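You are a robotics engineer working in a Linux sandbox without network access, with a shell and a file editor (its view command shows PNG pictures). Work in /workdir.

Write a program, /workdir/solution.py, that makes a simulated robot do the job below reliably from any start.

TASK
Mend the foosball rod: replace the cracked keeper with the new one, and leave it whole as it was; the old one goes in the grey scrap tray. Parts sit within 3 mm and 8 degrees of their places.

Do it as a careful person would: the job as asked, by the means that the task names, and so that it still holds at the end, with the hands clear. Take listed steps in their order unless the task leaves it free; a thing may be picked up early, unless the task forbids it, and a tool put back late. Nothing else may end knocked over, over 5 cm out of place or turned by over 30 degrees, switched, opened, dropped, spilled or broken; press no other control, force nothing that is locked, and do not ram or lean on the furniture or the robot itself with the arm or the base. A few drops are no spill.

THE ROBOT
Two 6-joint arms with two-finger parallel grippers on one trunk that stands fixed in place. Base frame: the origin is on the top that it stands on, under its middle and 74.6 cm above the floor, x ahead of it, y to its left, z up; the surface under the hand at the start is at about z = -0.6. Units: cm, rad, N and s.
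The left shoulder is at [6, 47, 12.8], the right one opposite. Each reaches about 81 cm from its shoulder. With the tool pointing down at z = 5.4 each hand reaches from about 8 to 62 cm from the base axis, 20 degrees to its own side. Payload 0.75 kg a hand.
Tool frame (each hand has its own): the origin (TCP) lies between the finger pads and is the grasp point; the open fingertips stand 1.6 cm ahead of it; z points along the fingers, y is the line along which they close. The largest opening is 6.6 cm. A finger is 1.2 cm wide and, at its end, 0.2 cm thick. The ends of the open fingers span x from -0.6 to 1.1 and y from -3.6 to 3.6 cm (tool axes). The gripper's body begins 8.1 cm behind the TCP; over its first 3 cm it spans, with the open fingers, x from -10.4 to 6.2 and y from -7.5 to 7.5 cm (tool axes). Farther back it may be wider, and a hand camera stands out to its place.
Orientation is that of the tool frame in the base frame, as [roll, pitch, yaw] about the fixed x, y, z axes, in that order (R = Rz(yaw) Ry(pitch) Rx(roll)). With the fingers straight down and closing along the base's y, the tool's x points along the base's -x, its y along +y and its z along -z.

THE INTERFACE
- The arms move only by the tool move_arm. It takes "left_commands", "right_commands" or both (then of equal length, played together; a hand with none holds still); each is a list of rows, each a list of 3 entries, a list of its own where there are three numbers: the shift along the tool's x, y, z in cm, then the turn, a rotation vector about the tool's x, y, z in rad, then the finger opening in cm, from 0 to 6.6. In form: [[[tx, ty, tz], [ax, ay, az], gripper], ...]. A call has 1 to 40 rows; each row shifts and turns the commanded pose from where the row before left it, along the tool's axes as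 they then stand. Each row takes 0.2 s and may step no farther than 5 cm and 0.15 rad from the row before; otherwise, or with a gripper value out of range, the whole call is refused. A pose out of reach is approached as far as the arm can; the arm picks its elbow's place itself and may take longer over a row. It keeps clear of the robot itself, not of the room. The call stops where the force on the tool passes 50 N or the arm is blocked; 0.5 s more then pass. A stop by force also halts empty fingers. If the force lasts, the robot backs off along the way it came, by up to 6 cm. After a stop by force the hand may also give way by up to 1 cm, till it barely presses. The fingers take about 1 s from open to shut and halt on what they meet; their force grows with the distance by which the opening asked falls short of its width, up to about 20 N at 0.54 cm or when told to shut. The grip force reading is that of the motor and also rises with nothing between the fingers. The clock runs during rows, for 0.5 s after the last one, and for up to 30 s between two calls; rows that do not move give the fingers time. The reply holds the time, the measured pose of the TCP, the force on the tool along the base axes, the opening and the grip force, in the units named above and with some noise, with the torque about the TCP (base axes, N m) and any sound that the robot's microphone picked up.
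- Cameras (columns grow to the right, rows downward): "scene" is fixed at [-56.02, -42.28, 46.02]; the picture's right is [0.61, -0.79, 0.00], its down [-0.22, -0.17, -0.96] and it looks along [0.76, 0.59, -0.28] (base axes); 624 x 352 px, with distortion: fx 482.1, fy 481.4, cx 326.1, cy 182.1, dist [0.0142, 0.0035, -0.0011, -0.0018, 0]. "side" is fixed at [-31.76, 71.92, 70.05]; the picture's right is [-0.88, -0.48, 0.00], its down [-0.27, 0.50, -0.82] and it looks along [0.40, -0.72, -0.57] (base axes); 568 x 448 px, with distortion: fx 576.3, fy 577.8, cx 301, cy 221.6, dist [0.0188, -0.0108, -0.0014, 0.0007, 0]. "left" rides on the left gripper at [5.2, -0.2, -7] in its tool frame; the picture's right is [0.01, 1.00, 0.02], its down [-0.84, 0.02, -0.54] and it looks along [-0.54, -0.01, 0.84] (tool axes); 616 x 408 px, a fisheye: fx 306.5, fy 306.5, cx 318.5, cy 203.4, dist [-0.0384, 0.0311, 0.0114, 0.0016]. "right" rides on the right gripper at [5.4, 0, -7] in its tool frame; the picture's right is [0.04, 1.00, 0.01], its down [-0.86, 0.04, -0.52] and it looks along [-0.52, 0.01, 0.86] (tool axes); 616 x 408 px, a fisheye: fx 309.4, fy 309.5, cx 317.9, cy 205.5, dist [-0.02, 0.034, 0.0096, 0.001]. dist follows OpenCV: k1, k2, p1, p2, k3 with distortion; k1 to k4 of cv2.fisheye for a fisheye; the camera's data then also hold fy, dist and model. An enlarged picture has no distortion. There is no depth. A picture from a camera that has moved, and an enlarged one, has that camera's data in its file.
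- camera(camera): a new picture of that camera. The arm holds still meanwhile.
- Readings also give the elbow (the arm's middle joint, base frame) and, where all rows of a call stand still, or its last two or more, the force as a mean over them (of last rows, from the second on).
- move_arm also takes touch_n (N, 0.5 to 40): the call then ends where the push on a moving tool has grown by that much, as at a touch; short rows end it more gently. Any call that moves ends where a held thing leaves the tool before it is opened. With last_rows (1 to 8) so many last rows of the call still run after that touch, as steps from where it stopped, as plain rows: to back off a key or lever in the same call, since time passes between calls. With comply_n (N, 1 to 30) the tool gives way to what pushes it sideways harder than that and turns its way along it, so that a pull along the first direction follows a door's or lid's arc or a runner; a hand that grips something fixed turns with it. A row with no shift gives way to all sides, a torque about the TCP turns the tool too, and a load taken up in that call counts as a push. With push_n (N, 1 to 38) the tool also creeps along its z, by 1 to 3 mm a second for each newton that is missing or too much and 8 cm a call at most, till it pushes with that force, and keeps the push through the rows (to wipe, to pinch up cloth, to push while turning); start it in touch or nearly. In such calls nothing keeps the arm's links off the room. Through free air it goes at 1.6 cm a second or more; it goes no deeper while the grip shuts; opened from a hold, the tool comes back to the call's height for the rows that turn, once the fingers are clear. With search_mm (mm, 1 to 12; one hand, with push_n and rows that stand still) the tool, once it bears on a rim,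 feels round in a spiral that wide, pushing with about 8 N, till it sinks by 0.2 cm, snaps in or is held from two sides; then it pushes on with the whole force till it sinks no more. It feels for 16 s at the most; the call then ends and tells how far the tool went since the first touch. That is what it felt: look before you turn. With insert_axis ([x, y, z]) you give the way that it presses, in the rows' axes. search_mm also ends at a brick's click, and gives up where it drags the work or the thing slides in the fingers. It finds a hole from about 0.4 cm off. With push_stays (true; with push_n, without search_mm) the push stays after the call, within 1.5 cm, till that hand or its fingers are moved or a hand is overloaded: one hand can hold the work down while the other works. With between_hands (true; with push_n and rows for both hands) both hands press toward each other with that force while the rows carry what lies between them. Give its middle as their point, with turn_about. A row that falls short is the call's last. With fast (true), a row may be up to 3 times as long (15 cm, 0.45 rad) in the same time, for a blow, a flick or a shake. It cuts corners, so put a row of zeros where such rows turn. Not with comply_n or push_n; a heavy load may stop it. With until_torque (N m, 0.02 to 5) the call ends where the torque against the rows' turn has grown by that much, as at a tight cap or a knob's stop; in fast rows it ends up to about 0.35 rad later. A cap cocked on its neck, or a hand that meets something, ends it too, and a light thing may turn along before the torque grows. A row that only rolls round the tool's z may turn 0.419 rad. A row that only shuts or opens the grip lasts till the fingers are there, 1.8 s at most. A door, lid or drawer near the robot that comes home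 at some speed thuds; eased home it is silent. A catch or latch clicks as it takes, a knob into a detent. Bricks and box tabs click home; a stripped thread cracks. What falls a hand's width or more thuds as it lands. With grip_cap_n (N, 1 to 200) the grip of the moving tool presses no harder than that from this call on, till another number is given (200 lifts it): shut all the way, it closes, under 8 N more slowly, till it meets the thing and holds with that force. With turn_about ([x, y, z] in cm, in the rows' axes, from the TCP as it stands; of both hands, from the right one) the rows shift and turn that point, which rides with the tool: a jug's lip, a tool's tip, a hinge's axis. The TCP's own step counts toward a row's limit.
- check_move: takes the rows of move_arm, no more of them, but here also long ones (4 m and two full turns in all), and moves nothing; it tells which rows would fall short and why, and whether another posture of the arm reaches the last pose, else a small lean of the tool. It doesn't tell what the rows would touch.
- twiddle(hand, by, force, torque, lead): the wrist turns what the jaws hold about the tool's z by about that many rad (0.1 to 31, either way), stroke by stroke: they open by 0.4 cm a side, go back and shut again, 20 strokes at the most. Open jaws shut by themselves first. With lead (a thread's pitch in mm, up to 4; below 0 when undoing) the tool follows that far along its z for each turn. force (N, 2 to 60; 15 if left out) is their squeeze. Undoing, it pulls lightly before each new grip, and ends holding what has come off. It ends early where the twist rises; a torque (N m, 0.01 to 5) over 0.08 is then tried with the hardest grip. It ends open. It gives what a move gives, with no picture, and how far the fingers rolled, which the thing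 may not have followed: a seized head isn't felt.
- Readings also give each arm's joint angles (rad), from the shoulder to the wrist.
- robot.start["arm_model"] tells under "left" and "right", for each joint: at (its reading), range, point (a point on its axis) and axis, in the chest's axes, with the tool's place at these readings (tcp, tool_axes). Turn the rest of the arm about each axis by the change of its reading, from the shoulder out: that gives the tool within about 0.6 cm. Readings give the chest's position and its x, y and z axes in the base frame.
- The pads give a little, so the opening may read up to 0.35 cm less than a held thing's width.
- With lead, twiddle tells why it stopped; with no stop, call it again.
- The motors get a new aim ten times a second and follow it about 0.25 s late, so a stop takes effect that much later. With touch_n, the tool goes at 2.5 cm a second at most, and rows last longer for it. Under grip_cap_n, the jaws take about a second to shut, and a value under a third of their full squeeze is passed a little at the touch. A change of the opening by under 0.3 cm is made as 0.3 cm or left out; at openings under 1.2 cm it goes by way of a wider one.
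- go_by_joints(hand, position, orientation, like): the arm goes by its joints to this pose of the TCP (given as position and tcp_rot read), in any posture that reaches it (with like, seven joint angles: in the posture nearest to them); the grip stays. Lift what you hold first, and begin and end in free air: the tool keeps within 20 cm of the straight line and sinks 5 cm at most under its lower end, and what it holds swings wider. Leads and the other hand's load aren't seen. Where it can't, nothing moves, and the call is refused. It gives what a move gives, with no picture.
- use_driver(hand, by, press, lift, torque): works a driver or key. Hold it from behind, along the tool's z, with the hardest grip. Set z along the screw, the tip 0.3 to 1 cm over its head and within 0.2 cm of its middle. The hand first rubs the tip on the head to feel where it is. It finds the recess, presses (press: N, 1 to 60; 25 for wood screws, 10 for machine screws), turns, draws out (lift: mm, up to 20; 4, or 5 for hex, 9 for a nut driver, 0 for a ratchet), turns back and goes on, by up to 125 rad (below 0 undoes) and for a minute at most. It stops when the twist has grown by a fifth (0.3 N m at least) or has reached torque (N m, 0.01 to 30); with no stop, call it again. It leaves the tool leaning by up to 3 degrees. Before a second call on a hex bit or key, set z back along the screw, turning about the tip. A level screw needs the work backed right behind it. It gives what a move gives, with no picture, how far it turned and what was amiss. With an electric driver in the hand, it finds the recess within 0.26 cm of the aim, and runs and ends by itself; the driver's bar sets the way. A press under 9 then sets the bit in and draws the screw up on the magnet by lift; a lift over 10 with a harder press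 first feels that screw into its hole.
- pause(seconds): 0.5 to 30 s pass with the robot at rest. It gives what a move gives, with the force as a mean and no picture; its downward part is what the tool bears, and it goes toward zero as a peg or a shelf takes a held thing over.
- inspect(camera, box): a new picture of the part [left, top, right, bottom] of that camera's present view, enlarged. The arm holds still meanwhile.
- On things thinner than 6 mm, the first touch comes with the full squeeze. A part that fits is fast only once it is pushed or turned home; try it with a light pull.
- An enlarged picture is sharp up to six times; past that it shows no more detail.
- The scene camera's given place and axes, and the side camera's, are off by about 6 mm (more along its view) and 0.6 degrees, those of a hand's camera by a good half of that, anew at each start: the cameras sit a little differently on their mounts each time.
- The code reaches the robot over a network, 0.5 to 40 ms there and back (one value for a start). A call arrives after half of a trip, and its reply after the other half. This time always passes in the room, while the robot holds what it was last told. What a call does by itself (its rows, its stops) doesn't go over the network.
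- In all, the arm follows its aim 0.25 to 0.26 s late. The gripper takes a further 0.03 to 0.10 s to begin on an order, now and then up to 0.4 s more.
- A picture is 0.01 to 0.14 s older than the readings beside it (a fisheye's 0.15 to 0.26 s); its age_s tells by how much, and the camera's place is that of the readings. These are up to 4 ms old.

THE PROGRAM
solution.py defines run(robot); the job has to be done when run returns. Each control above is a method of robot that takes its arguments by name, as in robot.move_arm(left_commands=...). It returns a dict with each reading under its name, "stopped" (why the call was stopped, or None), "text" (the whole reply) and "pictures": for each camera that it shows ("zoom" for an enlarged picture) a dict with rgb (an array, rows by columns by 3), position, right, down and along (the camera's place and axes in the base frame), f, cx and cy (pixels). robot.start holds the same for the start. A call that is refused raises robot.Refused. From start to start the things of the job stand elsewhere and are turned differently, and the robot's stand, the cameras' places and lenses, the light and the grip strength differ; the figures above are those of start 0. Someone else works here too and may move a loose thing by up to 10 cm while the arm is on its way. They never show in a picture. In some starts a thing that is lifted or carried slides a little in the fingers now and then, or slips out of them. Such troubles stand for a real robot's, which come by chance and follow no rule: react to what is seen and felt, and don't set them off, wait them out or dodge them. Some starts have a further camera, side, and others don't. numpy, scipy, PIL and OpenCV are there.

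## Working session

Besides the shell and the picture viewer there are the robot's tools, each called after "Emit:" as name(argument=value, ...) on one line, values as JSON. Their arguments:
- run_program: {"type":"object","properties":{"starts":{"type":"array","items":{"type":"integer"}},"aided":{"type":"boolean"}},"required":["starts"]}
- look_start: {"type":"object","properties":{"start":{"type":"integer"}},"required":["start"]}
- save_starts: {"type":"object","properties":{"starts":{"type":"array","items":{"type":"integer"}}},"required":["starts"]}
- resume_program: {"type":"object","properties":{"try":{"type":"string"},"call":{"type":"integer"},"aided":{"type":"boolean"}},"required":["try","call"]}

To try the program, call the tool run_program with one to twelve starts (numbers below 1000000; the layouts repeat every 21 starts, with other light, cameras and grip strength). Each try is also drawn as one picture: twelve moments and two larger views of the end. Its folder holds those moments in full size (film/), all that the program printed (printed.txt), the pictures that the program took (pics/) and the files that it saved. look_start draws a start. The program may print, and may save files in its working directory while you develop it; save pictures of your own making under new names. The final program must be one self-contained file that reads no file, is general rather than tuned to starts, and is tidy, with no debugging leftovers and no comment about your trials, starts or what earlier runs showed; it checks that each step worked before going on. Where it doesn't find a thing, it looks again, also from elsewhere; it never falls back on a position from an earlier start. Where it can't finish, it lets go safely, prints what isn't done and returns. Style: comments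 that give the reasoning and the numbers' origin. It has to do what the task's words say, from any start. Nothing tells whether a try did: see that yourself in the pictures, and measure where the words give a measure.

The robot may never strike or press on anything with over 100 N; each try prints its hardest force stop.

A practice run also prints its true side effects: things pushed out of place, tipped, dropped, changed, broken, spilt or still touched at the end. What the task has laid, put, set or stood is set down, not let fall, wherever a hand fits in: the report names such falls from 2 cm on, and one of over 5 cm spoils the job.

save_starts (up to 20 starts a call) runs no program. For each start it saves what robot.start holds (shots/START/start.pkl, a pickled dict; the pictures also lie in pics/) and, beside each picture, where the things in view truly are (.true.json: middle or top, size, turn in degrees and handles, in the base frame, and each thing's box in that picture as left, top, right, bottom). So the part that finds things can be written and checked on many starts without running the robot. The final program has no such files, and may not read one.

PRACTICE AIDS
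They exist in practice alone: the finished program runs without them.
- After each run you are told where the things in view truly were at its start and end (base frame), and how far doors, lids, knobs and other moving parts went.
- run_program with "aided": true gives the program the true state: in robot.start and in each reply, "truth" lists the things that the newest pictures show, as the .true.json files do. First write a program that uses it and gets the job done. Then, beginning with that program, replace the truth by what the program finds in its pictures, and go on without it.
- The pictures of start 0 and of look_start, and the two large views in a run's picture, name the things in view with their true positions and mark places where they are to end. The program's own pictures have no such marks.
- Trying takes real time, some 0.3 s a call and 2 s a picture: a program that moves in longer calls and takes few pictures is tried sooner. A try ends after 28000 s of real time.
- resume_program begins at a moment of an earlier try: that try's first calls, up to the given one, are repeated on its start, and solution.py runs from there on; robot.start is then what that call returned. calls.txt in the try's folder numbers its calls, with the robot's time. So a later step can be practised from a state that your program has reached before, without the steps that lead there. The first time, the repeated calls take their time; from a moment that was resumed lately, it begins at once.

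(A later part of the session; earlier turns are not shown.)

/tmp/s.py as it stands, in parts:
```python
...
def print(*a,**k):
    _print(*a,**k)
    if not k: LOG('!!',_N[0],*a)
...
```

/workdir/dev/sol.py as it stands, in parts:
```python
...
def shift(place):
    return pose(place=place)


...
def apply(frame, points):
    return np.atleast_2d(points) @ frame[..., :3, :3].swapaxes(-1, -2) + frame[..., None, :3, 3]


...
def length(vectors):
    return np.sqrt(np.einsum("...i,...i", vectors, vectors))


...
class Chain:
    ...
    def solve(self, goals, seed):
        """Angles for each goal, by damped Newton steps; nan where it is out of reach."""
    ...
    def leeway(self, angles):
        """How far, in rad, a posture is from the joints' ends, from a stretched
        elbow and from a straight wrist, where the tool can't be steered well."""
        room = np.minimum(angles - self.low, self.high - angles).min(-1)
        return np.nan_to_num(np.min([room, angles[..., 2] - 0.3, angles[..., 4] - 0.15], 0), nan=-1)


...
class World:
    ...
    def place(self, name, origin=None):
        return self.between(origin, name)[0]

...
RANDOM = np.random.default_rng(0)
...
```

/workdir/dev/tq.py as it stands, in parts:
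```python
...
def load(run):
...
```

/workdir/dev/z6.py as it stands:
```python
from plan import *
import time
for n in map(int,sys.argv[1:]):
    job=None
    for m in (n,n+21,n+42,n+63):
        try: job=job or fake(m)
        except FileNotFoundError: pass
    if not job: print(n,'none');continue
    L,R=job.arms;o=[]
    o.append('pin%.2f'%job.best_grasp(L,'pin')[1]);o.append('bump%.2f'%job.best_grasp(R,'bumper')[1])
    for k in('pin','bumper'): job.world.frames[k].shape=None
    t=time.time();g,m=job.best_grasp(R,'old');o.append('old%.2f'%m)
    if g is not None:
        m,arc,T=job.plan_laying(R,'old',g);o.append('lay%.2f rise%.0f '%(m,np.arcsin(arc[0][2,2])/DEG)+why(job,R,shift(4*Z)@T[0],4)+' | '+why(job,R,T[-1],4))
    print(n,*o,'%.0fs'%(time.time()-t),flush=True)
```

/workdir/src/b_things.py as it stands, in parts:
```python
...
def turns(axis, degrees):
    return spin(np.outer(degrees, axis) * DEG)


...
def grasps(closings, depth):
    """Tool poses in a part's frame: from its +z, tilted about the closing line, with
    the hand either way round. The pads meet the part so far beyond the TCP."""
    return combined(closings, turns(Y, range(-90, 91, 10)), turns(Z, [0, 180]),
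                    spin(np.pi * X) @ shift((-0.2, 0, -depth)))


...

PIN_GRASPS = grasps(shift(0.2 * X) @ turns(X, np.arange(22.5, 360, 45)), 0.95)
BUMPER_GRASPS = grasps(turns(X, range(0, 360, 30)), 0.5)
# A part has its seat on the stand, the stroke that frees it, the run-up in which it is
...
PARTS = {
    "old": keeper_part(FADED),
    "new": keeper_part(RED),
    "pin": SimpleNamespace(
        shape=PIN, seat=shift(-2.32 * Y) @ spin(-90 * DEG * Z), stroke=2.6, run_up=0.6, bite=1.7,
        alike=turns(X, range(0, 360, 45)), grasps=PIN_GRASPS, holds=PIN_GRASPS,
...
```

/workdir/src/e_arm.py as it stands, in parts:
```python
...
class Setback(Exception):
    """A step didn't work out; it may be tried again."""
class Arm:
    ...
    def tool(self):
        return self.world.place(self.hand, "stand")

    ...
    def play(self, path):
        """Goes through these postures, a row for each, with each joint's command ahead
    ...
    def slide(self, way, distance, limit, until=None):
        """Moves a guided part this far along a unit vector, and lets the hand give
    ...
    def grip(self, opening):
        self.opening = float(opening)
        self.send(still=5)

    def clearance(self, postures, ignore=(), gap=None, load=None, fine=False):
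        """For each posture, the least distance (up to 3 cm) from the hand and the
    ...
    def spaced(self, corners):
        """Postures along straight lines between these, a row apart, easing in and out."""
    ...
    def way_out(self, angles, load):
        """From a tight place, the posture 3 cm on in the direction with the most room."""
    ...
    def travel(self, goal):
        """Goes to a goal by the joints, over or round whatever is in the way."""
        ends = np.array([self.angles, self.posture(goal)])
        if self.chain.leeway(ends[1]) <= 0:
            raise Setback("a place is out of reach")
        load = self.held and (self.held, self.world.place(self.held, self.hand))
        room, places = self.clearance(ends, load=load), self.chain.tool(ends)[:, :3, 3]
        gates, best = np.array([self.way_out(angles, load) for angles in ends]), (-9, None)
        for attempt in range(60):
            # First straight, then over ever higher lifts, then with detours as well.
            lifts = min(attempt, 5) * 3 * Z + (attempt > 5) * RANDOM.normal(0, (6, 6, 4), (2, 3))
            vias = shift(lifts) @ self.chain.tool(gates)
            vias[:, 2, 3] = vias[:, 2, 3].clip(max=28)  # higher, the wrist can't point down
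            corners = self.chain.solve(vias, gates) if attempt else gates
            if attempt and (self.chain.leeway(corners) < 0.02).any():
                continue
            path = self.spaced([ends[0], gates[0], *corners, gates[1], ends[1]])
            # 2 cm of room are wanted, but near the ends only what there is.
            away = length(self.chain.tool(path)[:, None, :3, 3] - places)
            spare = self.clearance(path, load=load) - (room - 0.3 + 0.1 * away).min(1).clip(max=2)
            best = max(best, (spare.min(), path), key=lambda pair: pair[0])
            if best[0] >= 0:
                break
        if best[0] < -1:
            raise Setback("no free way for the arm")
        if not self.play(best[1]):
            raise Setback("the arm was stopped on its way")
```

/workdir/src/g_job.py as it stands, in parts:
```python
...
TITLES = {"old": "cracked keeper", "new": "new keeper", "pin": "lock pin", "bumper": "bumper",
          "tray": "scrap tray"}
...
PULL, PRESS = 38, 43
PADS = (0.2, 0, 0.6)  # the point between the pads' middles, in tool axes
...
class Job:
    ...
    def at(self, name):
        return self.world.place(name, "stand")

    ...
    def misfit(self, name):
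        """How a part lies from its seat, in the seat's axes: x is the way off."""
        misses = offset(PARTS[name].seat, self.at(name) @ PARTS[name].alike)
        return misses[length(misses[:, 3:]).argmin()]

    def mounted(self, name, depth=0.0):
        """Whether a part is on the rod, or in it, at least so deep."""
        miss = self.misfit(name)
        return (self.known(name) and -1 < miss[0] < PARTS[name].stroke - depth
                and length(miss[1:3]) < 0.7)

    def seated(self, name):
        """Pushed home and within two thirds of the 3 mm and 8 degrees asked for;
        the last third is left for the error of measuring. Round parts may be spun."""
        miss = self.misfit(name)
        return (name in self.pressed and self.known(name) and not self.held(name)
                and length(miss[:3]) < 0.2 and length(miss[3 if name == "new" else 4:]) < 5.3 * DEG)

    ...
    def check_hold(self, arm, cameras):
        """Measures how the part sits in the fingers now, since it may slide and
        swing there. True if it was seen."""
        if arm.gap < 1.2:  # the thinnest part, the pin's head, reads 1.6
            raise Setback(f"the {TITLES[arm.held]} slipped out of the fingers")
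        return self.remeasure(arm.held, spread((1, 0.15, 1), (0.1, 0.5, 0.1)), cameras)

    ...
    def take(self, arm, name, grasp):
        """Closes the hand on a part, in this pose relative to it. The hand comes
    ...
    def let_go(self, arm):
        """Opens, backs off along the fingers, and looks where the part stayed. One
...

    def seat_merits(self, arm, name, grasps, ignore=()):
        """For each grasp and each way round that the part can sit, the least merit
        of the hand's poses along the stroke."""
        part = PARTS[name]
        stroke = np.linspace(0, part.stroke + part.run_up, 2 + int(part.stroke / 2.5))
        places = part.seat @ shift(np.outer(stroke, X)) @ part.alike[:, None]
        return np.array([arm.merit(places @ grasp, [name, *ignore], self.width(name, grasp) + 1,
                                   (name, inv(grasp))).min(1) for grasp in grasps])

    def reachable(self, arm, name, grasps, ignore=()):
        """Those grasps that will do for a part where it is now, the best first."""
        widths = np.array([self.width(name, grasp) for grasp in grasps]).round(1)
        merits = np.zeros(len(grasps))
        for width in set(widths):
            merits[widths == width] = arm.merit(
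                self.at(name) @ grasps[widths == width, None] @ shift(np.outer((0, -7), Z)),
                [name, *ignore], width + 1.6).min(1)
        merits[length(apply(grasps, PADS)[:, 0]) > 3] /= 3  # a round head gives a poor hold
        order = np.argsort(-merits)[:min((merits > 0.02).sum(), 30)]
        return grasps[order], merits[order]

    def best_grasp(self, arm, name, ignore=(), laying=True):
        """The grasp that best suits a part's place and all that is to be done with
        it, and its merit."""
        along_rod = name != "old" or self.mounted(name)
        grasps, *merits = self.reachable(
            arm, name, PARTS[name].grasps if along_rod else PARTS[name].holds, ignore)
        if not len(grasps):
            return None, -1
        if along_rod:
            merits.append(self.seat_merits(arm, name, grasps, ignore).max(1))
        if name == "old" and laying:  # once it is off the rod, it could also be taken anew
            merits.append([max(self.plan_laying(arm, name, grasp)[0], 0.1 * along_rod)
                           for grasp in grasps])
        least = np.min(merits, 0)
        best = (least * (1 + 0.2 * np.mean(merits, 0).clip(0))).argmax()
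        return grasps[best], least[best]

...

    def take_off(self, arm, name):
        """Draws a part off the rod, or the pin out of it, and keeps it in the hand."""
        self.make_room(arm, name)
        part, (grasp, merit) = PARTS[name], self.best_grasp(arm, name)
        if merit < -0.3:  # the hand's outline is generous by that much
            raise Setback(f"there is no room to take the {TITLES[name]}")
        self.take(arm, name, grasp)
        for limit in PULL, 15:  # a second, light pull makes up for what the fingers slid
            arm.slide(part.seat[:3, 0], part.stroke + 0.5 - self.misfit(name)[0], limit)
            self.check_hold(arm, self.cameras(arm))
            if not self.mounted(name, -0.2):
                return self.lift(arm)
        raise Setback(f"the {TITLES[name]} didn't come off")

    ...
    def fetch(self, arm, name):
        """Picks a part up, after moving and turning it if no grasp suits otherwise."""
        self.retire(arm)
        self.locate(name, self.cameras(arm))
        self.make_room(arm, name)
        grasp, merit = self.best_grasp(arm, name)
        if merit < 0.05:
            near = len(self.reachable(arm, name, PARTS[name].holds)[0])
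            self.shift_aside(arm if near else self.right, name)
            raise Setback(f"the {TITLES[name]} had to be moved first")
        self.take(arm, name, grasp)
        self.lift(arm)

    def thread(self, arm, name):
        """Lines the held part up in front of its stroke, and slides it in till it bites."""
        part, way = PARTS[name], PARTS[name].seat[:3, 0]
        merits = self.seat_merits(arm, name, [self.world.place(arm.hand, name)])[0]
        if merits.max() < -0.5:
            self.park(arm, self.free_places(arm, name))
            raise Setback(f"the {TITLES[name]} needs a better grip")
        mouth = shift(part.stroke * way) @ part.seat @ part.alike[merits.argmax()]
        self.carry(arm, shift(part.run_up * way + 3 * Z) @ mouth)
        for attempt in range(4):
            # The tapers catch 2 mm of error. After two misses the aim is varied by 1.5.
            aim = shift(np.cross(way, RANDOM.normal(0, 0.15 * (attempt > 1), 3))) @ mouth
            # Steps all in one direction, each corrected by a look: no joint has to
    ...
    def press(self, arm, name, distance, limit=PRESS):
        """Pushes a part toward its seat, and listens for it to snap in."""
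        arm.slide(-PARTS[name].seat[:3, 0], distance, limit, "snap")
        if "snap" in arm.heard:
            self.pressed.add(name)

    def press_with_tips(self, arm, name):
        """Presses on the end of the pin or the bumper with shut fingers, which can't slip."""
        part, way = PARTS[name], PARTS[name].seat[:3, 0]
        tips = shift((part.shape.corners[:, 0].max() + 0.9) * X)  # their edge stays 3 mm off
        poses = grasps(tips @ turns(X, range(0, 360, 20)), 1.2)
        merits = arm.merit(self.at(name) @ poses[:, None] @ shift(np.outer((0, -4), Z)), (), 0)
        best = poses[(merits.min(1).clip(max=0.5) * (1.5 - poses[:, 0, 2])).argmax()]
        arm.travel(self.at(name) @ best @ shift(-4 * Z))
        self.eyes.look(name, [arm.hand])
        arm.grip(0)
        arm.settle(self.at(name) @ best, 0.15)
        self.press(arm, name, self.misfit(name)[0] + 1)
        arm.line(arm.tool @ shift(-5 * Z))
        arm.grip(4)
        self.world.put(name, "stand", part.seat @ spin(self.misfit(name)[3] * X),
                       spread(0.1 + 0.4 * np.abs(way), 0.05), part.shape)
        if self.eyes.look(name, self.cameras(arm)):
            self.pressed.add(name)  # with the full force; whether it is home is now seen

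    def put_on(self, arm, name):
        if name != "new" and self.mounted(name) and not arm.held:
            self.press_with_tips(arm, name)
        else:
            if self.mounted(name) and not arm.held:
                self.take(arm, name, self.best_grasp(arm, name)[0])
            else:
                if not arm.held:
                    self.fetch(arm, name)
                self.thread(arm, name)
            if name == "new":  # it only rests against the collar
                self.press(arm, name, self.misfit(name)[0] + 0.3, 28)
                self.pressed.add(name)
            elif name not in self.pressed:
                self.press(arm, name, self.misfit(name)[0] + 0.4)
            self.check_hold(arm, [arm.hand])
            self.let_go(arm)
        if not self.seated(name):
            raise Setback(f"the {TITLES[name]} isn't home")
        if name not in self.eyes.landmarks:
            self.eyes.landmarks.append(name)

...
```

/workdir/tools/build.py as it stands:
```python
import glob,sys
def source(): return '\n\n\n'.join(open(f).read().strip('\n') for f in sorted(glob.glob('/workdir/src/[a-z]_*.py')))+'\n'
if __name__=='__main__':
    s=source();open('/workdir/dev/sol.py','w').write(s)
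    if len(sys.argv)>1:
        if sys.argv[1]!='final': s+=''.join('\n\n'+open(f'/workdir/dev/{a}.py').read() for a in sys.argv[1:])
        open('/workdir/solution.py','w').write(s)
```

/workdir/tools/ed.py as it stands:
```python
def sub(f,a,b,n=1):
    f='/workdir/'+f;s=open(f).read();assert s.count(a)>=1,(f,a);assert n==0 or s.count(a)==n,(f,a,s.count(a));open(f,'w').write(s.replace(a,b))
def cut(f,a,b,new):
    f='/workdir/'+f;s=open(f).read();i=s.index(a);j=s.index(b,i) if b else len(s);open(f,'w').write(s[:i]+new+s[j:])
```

```bash
cd /workdir && export OMP_NUM_THREADS=1 && cat > /tmp/e.py <<'E'
import sys;sys.path.insert(0,'/workdir/tools')
from ed import *
A='src/e_arm.py';G='src/g_job.py';B='src/b_things.py'
cut(A,'        gates, best = np.array([self.way_out',None,'''        gates = np.array([self.way_out(angles, load) for angles in ends])

        def route(corners):
            path = self.spaced([ends[0], gates[0], *corners, gates[1], ends[1]])
            # 2 cm of room are wanted, but near the ends only what there is.
            away = length(self.chain.tool(path)[:, None, :3, 3] - places)
            lack = (room - 0.3 + 0.1 * away).min(1).clip(max=2) - self.clearance(path, load=load)
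            return SimpleNamespace(corners=corners, path=path, lack=lack.clip(0))
        best = route(gates)
        for attempt in range(1, 200):  # over ever higher lifts, then variations of the best
            if not best.lack.any():
                break
            corners = best.corners + RANDOM.normal(0, RANDOM.uniform(0.03, 0.25), (2, 6))
            if attempt < 6:
                vias = shift(3 * attempt * Z) @ self.chain.tool(gates)
                vias[:, 2, 3] = vias[:, 2, 3].clip(max=28)  # higher, the wrist can't point down
                corners = self.chain.solve(vias, gates)
            if (self.chain.leeway(corners) > 0.02).all():
                best = min(best, route(corners), key=lambda way: way.lack @ way.lack)
        if best.lack.max() > 1:
            raise Setback("no free way for the arm")
        if not self.play(best.path):
            raise Setback("the arm was stopped on its way")
''')
sub(B,'''PIN_GRASPS = grasps(shift(0.2 * X) @ turns(X, np.arange(22.5, 360, 45)), 0.95)
''','''# The pin is held by two of its flats; farther in and by the very tips if the post is near.
PIN_GRASPS = np.vstack([grasps(shift(x * X) @ turns(X, np.arange(22.5, 360, 45)), depth)
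                        for x, depth in ((0.2, 0.95), (-0.3, 1.15))])
''')
cut(G,'    def seat_merits(','        places = part.seat @','''    def seat_merits(self, arm, name, grasps, ignore=(), span=(0, np.inf)):
        """For each grasp and each way round that the part can sit, the least merit
        of the hand's poses along the stroke, or along this span of it."""
        part = PARTS[name]
        stroke = np.linspace(0, part.stroke + part.run_up, 2 + int(part.stroke / 2.5)).clip(*span)
''')
sub(G,'shift(np.outer((0, -7), Z)),','shift(np.outer((0, -3, -7), Z)),')
sub(G,'''        merits[length(apply(grasps, PADS)[:, 0]) > 3] /= 3  # a round head gives a poor hold
        order = np.argsort(-merits)[:min((merits > 0.02).sum(), 30)]
''','''        # Away from the part's middle the hold is poorer, on a round head by two thirds.
        merits /= np.maximum(0.75 + 0.7 * length(apply(grasps, PADS)[:, 0]), 1)
        order = np.argsort(-merits)[:min((merits > 0.02).sum(), 40)]
''')
sub(G,'def best_grasp(self, arm, name, ignore=(), laying=True):','def best_grasp(self, arm, name, ignore=(), laying=True, span=(0, np.inf)):')
sub(G,'self.seat_merits(arm, name, grasps, ignore).max(1)','self.seat_merits(arm, name, grasps, ignore, span).max(1)')
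cut(G,'        part, (grasp, merit) = PARTS[name], self.best_grasp(arm, name)','        for limit in PULL, 15:','''        part, halt = PARTS[name], PARTS[name].stroke - PARTS[name].bite
        grasp, merit = self.best_grasp(arm, name, span=(self.misfit(name)[0], np.inf))
        if merit < 0.02 and self.misfit(name)[0] < halt - 0.4:
            # No one grasp has room all along. So the part is first drawn out only as far
            # as it stays by itself, and is taken anew there.
            self.take_mounted(arm, name, (0, halt))
            arm.slide(part.seat[:3, 0], halt - 0.2 - self.misfit(name)[0], PULL)
            self.let_go(arm)
        if merit < 0.02:
            self.take_mounted(arm, name, (self.misfit(name)[0], part.stroke))
        else:
            self.take(arm, name, grasp)
''')
sub(G,'''    def take_off(self, arm, name):''','''    def take_mounted(self, arm, name, span):
        grasp, merit = self.best_grasp(arm, name, span=span) if self.mounted(name) else (None, -1)
        if merit < -0.3:  # the hand's outline is generous by that much
            raise Setback(f"the {TITLES[name]} can't be taken where it is")
        self.take(arm, name, grasp)

    def take_off(self, arm, name):''')
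sub(G,'''        grasp, merit = self.best_grasp(arm, name)
        if merit < 0.05:''','''        halt = PARTS[name].stroke - PARTS[name].bite
        grasp, merit = self.best_grasp(arm, name)
        if merit < 0.05 and name == "pin":
            grasp, merit = self.best_grasp(arm, name, span=(halt, np.inf))
        if merit < 0.05:''')
sub(G,'''        part, way = PARTS[name], PARTS[name].seat[:3, 0]
        merits = self.seat_merits(arm, name, [self.world.place(arm.hand, name)])[0]
''','''        part, way, grasp = PARTS[name], PARTS[name].seat[:3, 0], self.world.place(arm.hand, name)
        merits = self.seat_merits(arm, name, [grasp])[0]
        if merits.max() < 0:
            merits = self.seat_merits(arm, name, [grasp], (), (part.stroke - part.bite, part.stroke))[0]
''')
cut(G,'        best = poses[(merits.min(1)','        arm.travel(self.at(name) @ best','''        if merits.min(1).max() < 0.02:
            return False
        best = poses[(merits.min(1).clip(max=0.5) * (1.5 - poses[:, 0, 2])).argmax()]
''')
cut(G,'''            self.pressed.add(name)  # with the full force''','        if not self.seated(name):','''            self.pressed.add(name)  # with the full force; whether it is home is now seen
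        return True

    def put_on(self, arm, name):
        if arm.held or not self.mounted(name):
            if not arm.held:
                self.fetch(arm, name)
            self.thread(arm, name)
            if self.seat_merits(arm, name, [self.world.place(arm.hand, name)], (), (0, 0)).max() < 0:
                self.let_go(arm)  # held like this, it can't go all the way
                self.take_mounted(arm, name, (0, self.misfit(name)[0]))
        elif name == "new" or not self.press_with_tips(arm, name):
            self.take_mounted(arm, name, (0, self.misfit(name)[0]))
        if arm.held:
            if name == "new":  # it only rests against the collar
                self.press(arm, name, self.misfit(name)[0] + 0.3, 28)
                self.pressed.add(name)
            elif name not in self.pressed:
                self.press(arm, name, self.misfit(name)[0] + 0.4)
            self.check_hold(arm, [arm.hand])
            self.let_go(arm)
''')
sub(G,'''        """Presses on the end of the pin or the bumper with shut fingers, which can't slip."""''','''        """Presses on the end of the pin or the bumper with shut fingers, which can't
        slip. False if there is no room for that."""''')
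E
python3 /tmp/e.py; cat > dev/inject.py <<'E'
# ---- fault injection: the scenario is chosen by the layout ----
_S=_pk.load(open('/workdir/dev/scen.pkl','rb'));_run2=run
def run(robot):
    k=min(_S,key=lambda k:length(np.array(k)-np.r_[robot.start['left_position'],robot.start['right_position']]));print('SCENARIO',_S[k])
    for s in _S[k]: globals()['_sc_'+s[0]](*s[1:])
    _run2(robot)
def _wrap(cls,n,fn):
    f=getattr(cls,n);setattr(cls,n,lambda s,*a,**k:fn(f,s,*a,**k))
def _sc_two():
    def g(f,s,arm,name,grasps,ignore=(),span=(0,np.inf)):
        m=f(s,arm,name,grasps,ignore,span)
        if name=='pin' and span[1]>2: m=np.where((apply(np.array(grasps),(0.2,0,1.1))[:,0,:1]<-0.05)&(np.array(grasps)[:,0,2:3]>-0.12),m,-1)
        return m
    _wrap(Job,'seat_merits',g)
def _sc_nolay():
    _wrap(Job,'plan_laying',lambda f,s,arm,*a:(-1,None,None) if arm is s.right else f(s,arm,*a))
def _sc_drop(name,nth,share):
    """opens the fingers for a moment in the nth travel with this part"""
    c=[0]
    def g(f,s,path):
        if s.held==name and _tb.extract_stack()[-3].name=='travel':
            c[0]+=1
            if c[0]==nth:
                i=max(int(len(path)*share),1);f(s,path[:i]);s.grip(s.gap+1);s.grip(0);print('DROPPED',name,s.tool[:3,3].round());return f(s,path[i:]) if len(path)>i else True
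        return f(s,path)
    _wrap(Arm,'play',g)
E
cat > tools/scen.py <<'E'
# scen.py "{start:[(scenario,args...)]}"
import sys,pickle,glob
S={}
for n,v in eval(sys.argv[1]).items():
    s=pickle.load(open(f'/workdir/shots/{n%21}/start.pkl','rb'));S[tuple(s['left_position'])+tuple(s['right_position'])]=v
pickle.dump(S,open('/workdir/dev/scen.pkl','wb'))
E
python3 tools/scen.py "{159:[('two',)],147:[('nolay',)],149:[('drop','bumper',1,0.3)],153:[('drop','pin',1,0.05)],161:[('drop','old',1,0.1)],162:[('drop','new',1,0.4)]}"; python3 tools/build.py hook inject; cd dev; python3 z6.py 10 12 3
```

```text
10 pin0.26 bump0.01 old-0.22 lay0.16 rise24 lee0.27 | lee0.32 table0.3 4s
12 pin-0.11 bump1.35 old0.43 lay0.43 rise34 lee0.46 | lee0.39 table0.9 8s
3 pin1.12 bump1.27 old0.22 lay0.38 rise59 lee0.19 | lee0.42 table0.8 3s
```

Emit:
run_program(starts=[159,147,149,153,161,162], aided=true)

```text
start 159: the program ran to its end; ended at 169 s after 231 calls; force stops 0; side effects: none; picture: runs/021_start159/film.png
truly, at the start (base frame, cm): new keeper middle [11.9, -20.7, 5.7], turned -77.0 degrees; yellow lock pin middle [8.4, -2.2, 9.2], turned -104.0 degrees; black end bumper middle [6.2, -14.6, 9.2], turned 76.0 degrees; cracked keeper middle [9.4, -2.4, 7.1], turned -104.0 degrees; grey scrap tray top [0.2, 17.8, -0.4], turned -97.0 degrees; leaflet middle [36.4, -11.6, 12.5], turned -111.0 degrees; grey scrap tray middle [0.2, 17.8, 1.1], turned -97.0 degrees; figure holder middle [-0.3, -12.1, 0.9], turned 64.0 degrees
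truly, at the end (base frame, cm): new keeper middle [11.9, -20.7, 5.7], turned -77.0 degrees; yellow lock pin middle [8.4, -7.6, 0.1], turned -82.0 degrees; black end bumper middle [3.7, -25.0, 0.8], turned 166.0 degrees; cracked keeper middle [9.4, -2.5, 7.1], turned -104.0 degrees; grey scrap tray top [0.2, 17.8, -0.4], turned -97.0 degrees; leaflet middle [36.4, -11.6, 12.5], turned -111.0 degrees; figure holder middle [-0.3, -12.1, 0.9], turned 64.0 degrees; grey scrap tray middle [0.2, 17.8, 1.1], turned -97.0 degrees
SCENARIO [('two',)]
Setback: the lock pin can't be taken where it is.
Setback: the lock pin can't be taken where it lies.
Setback: the lock pin can't be taken where it lies.
Setback: the lock pin can't be taken where it lies.
Setback: the lock pin can't be taken where it lies.
Setback: the lock pin can't be taken where it lies.
Setback: the lock pin can't be taken where it lies.
Setback: the lock pin can't be taken where it lies.
Not done: the cracked keeper isn't in the scrap tray; the new keeper isn't home on the rod; the lock pin isn't home on the rod; the bumper isn't home on the rod.

start 147: the program ran to its end; ended at 625 s after 515 calls; force stops 0; side effects: none; picture: runs/021_start147/film.png
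truly, at the start (base frame, cm): new keeper middle [22.3, -9.3, 6.0], turned -18.0 degrees; yellow lock pin middle [13.7, -2.6, 9.4], turned -103.0 degrees; black end bumper middle [11.8, -15.0, 9.4], turned 77.0 degrees; cracked keeper middle [14.6, -2.8, 7.3], turned -103.0 degrees; grey scrap tray top [3.7, 17.8, -0.2], turned -105.0 degrees; leaflet middle [44.0, -6.6, 12.7], turned -98.0 degrees; grey scrap tray middle [3.7, 17.8, 1.1], turned -105.0 degrees; figure holder middle [-0.2, -15.1, 1.1], turned -61.0 degrees
truly, at the end (base frame, cm): new keeper middle [14.6, -2.8, 7.3], turned 77.0 degrees; yellow lock pin middle [13.7, -2.6, 9.4], turned -102.0 degrees; black end bumper middle [13.0, -34.1, 1.0], turned 107.0 degrees; cracked keeper middle [3.6, 17.5, 1.2], turned -17.0 degrees; grey scrap tray top [3.9, 16.4, -0.2], turned -105.0 degrees; figure holder middle [-0.2, -15.1, 1.1], turned -61.0 degrees; grey scrap tray middle [3.9, 16.4, 1.1], turned -105.0 degrees; leaflet middle [44.0, -6.6, 12.7], turned -98.0 degrees
SCENARIO [('drop', 'old', 1, 0.1)]
DROPPED old [16.  0.  5.]
Setback: the cracked keeper slipped out of the fingers.
Setback: the bumper doesn't show where it was.
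Setback: the hand met something.
Setback: the hand met something.
Setback: the hand met something.
Setback: the hand met something.
Setback: the hand met something.
Setback: the hand met something.
Setback: the bumper can't be taken where it lies.
Not done: the bumper isn't home on the rod.

start 149: the program ran to its end; ended at 578 s after 490 calls; force stops 0; side effects: none; picture: runs/021_start149/film.png
truly, at the start (base frame, cm): new keeper middle [13.2, -19.6, 5.8], turned 48.0 degrees; yellow lock pin middle [18.5, 0.1, 9.3], turned -92.0 degrees; black end bumper middle [19.0, -12.5, 9.3], turned 88.0 degrees; cracked keeper middle [19.4, 0.1, 7.2], turned -92.0 degrees; grey scrap tray top [5.2, 18.3, -0.3], turned -89.0 degrees; leaflet middle [40.5, 7.0, 12.6], turned -111.0 degrees; figure holder middle [7.4, -11.6, 1.0], turned -96.0 degrees; grey scrap tray middle [5.2, 18.3, 0.9], turned -89.0 degrees
truly, at the end (base frame, cm): new keeper middle [19.4, 0.0, 7.2], turned 89.0 degrees; yellow lock pin middle [18.5, 0.1, 9.3], turned -91.0 degrees; black end bumper middle [19.0, -12.5, 9.3], turned -2.0 degrees; cracked keeper middle [5.0, 18.9, 1.5], turned 103.0 degrees; grey scrap tray top [5.2, 18.3, -0.3], turned -89.0 degrees; figure holder middle [7.4, -11.6, 1.0], turned -96.0 degrees; grey scrap tray middle [5.2, 18.3, 0.9], turned -89.0 degrees; leaflet middle [40.5, 7.0, 12.6], turned -111.0 degrees
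SCENARIO [('nolay',)]
Setback: the cracked keeper needs a better grip.
Setback: the tray doesn't stay in its place.
The rod is mended.

start 153: the program ran to its end; ended at 807 s after 741 calls; force stops 0; side effects: fb bumper on the floor; picture: runs/021_start153/film.png
truly, at the start (base frame, cm): new keeper middle [26.3, -10.4, 6.3], turned -112.0 degrees; yellow lock pin middle [17.0, -1.4, 9.8], turned -92.0 degrees; black end bumper middle [17.5, -14.0, 9.8], turned 88.0 degrees; cracked keeper middle [18.0, -1.4, 7.7], turned -92.0 degrees; grey scrap tray top [2.9, 17.1, 0.1], turned -103.0 degrees; leaflet middle [45.3, 5.5, 13.0], turned -88.0 degrees; grey scrap tray middle [2.9, 17.1, 1.4], turned -103.0 degrees; figure holder middle [1.8, -15.4, 1.5], turned -148.0 degrees
truly, at the end (base frame, cm): new keeper middle [17.9, -1.4, 7.7], turned -92.0 degrees; yellow lock pin middle [17.0, -1.4, 9.8], turned -93.0 degrees; black end bumper middle [-18.7, -32.3, -72.6], turned 171.0 degrees; cracked keeper middle [3.8, 17.3, 1.9], turned -120.0 degrees; grey scrap tray top [2.9, 17.1, 0.1], turned -103.0 degrees; figure holder middle [1.8, -15.4, 1.5], turned -148.0 degrees; grey scrap tray middle [2.9, 17.1, 1.4], turned -103.0 degrees; leaflet middle [45.3, 5.5, 13.0], turned -88.0 degrees
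SCENARIO [('drop', 'old', 1, 0.1)]
DROPPED old [17. -0.  4.]
Setback: the cracked keeper slipped out of the fingers.
Setback: the bumper is not to be seen.
Setback: the arm was stopped on its way.
Setback: the tray doesn't stay in its place.
Setback: the tray doesn't stay in its place.
Setback: a place is out of reach.
Setback: the bumper is not to be seen.
Setback: the bumper can't be taken where it lies.
Setback: the bumper can't be taken where it lies.
Setback: the bumper can't be taken where it lies.
Setback: the bumper can't be taken where it lies.
Setback: the bumper can't be taken where it lies.
Setback: the bumper can't be taken where it lies.
Not done: the bumper isn't home on the rod.

start 161: the program ran to its end; ended at 359 s after 323 calls; force stops 0; side effects: none; picture: runs/021_start161/film.png
truly, at the start (base frame, cm): new keeper middle [22.5, -13.7, 6.3], turned -59.0 degrees; yellow lock pin middle [16.5, -1.5, 9.8], turned -94.0 degrees; black end bumper middle [16.7, -14.1, 9.8], turned 86.0 degrees; cracked keeper middle [17.5, -1.6, 7.7], turned -94.0 degrees; grey scrap tray top [2.4, 18.6, 0.2], turned -105.0 degrees; leaflet middle [43.6, 4.6, 13.1], turned -85.0 degrees; figure holder middle [7.3, -11.4, 1.5], turned -104.0 degrees; grey scrap tray middle [2.4, 18.6, 1.6], turned -105.0 degrees
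truly, at the end (base frame, cm): new keeper middle [21.5, -5.3, 1.2], turned 63.0 degrees; yellow lock pin middle [9.8, 32.1, 0.7], turned -23.0 degrees; black end bumper middle [16.0, -23.0, 1.4], turned 177.0 degrees; cracked keeper middle [2.4, 18.4, 2.0], turned 69.0 degrees; grey scrap tray top [2.4, 18.4, 0.2], turned -106.0 degrees; figure holder middle [7.3, -11.4, 1.5], turned -104.0 degrees; grey scrap tray middle [2.4, 18.4, 1.6], turned -106.0 degrees; leaflet middle [43.6, 4.6, 13.1], turned -85.0 degrees
SCENARIO [('drop', 'new', 1, 0.4)]
DROPPED new [14.  7. 11.]
Setback: the new keeper slipped out of the fingers.
Setback: the new keeper can't be taken where it lies.
Setback: the new keeper can't be taken where it lies.
Setback: the new keeper can't be taken where it lies.
Setback: the new keeper can't be taken where it lies.
Setback: the new keeper can't be taken where it lies.
Setback: the new keeper can't be taken where it lies.
Not done: the new keeper isn't home on the rod; the lock pin isn't home on the rod; the bumper isn't home on the rod.

start 162: the program ran to its end; ended at 421 s after 231 calls; force stops 0; side effects: none; picture: runs/021_start162/film.png
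truly, at the start (base frame, cm): new keeper middle [26.6, -12.2, 5.8], turned 6.0 degrees; yellow lock pin middle [18.0, -1.4, 9.3], turned -94.0 degrees; black end bumper middle [18.1, -14.1, 9.3], turned 86.0 degrees; cracked keeper middle [19.0, -1.5, 7.2], turned -94.0 degrees; grey scrap tray top [4.9, 17.3, -0.4], turned -93.0 degrees; leaflet middle [50.1, 7.6, 12.5], turned -88.0 degrees; grey scrap tray middle [4.9, 17.3, 0.9], turned -93.0 degrees; figure holder middle [6.1, -18.2, 1.0], turned -109.0 degrees
truly, at the end (base frame, cm): new keeper middle [26.6, -12.2, 5.8], turned 6.0 degrees; yellow lock pin middle [31.9, 13.1, 0.2], turned 176.0 degrees; black end bumper middle [17.9, -23.3, 0.9], turned 176.0 degrees; cracked keeper middle [19.0, -1.7, 7.2], turned -93.0 degrees; grey scrap tray top [4.9, 17.3, -0.4], turned -93.0 degrees; figure holder middle [6.1, -18.2, 1.0], turned -109.0 degrees; grey scrap tray middle [4.9, 17.3, 0.9], turned -93.0 degrees; leaflet middle [50.1, 7.6, 12.5], turned -88.0 degrees
SCENARIO [('drop', 'old', 1, 0.1)]
Setback: the cracked keeper doesn't show where it was.
Setback: the cracked keeper doesn't show where it was.
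Setback: the cracked keeper doesn't show where it was.
Setback: the cracked keeper doesn't show where it was.
Setback: the cracked keeper doesn't show where it was.
Setback: the cracked keeper doesn't show where it was.
Setback: the cracked keeper doesn't show where it was.
Not done: the cracked keeper isn't in the scrap tray; the new keeper isn't home on the rod; the lock pin isn't home on the rod; the bumper isn't home on the rod.
```

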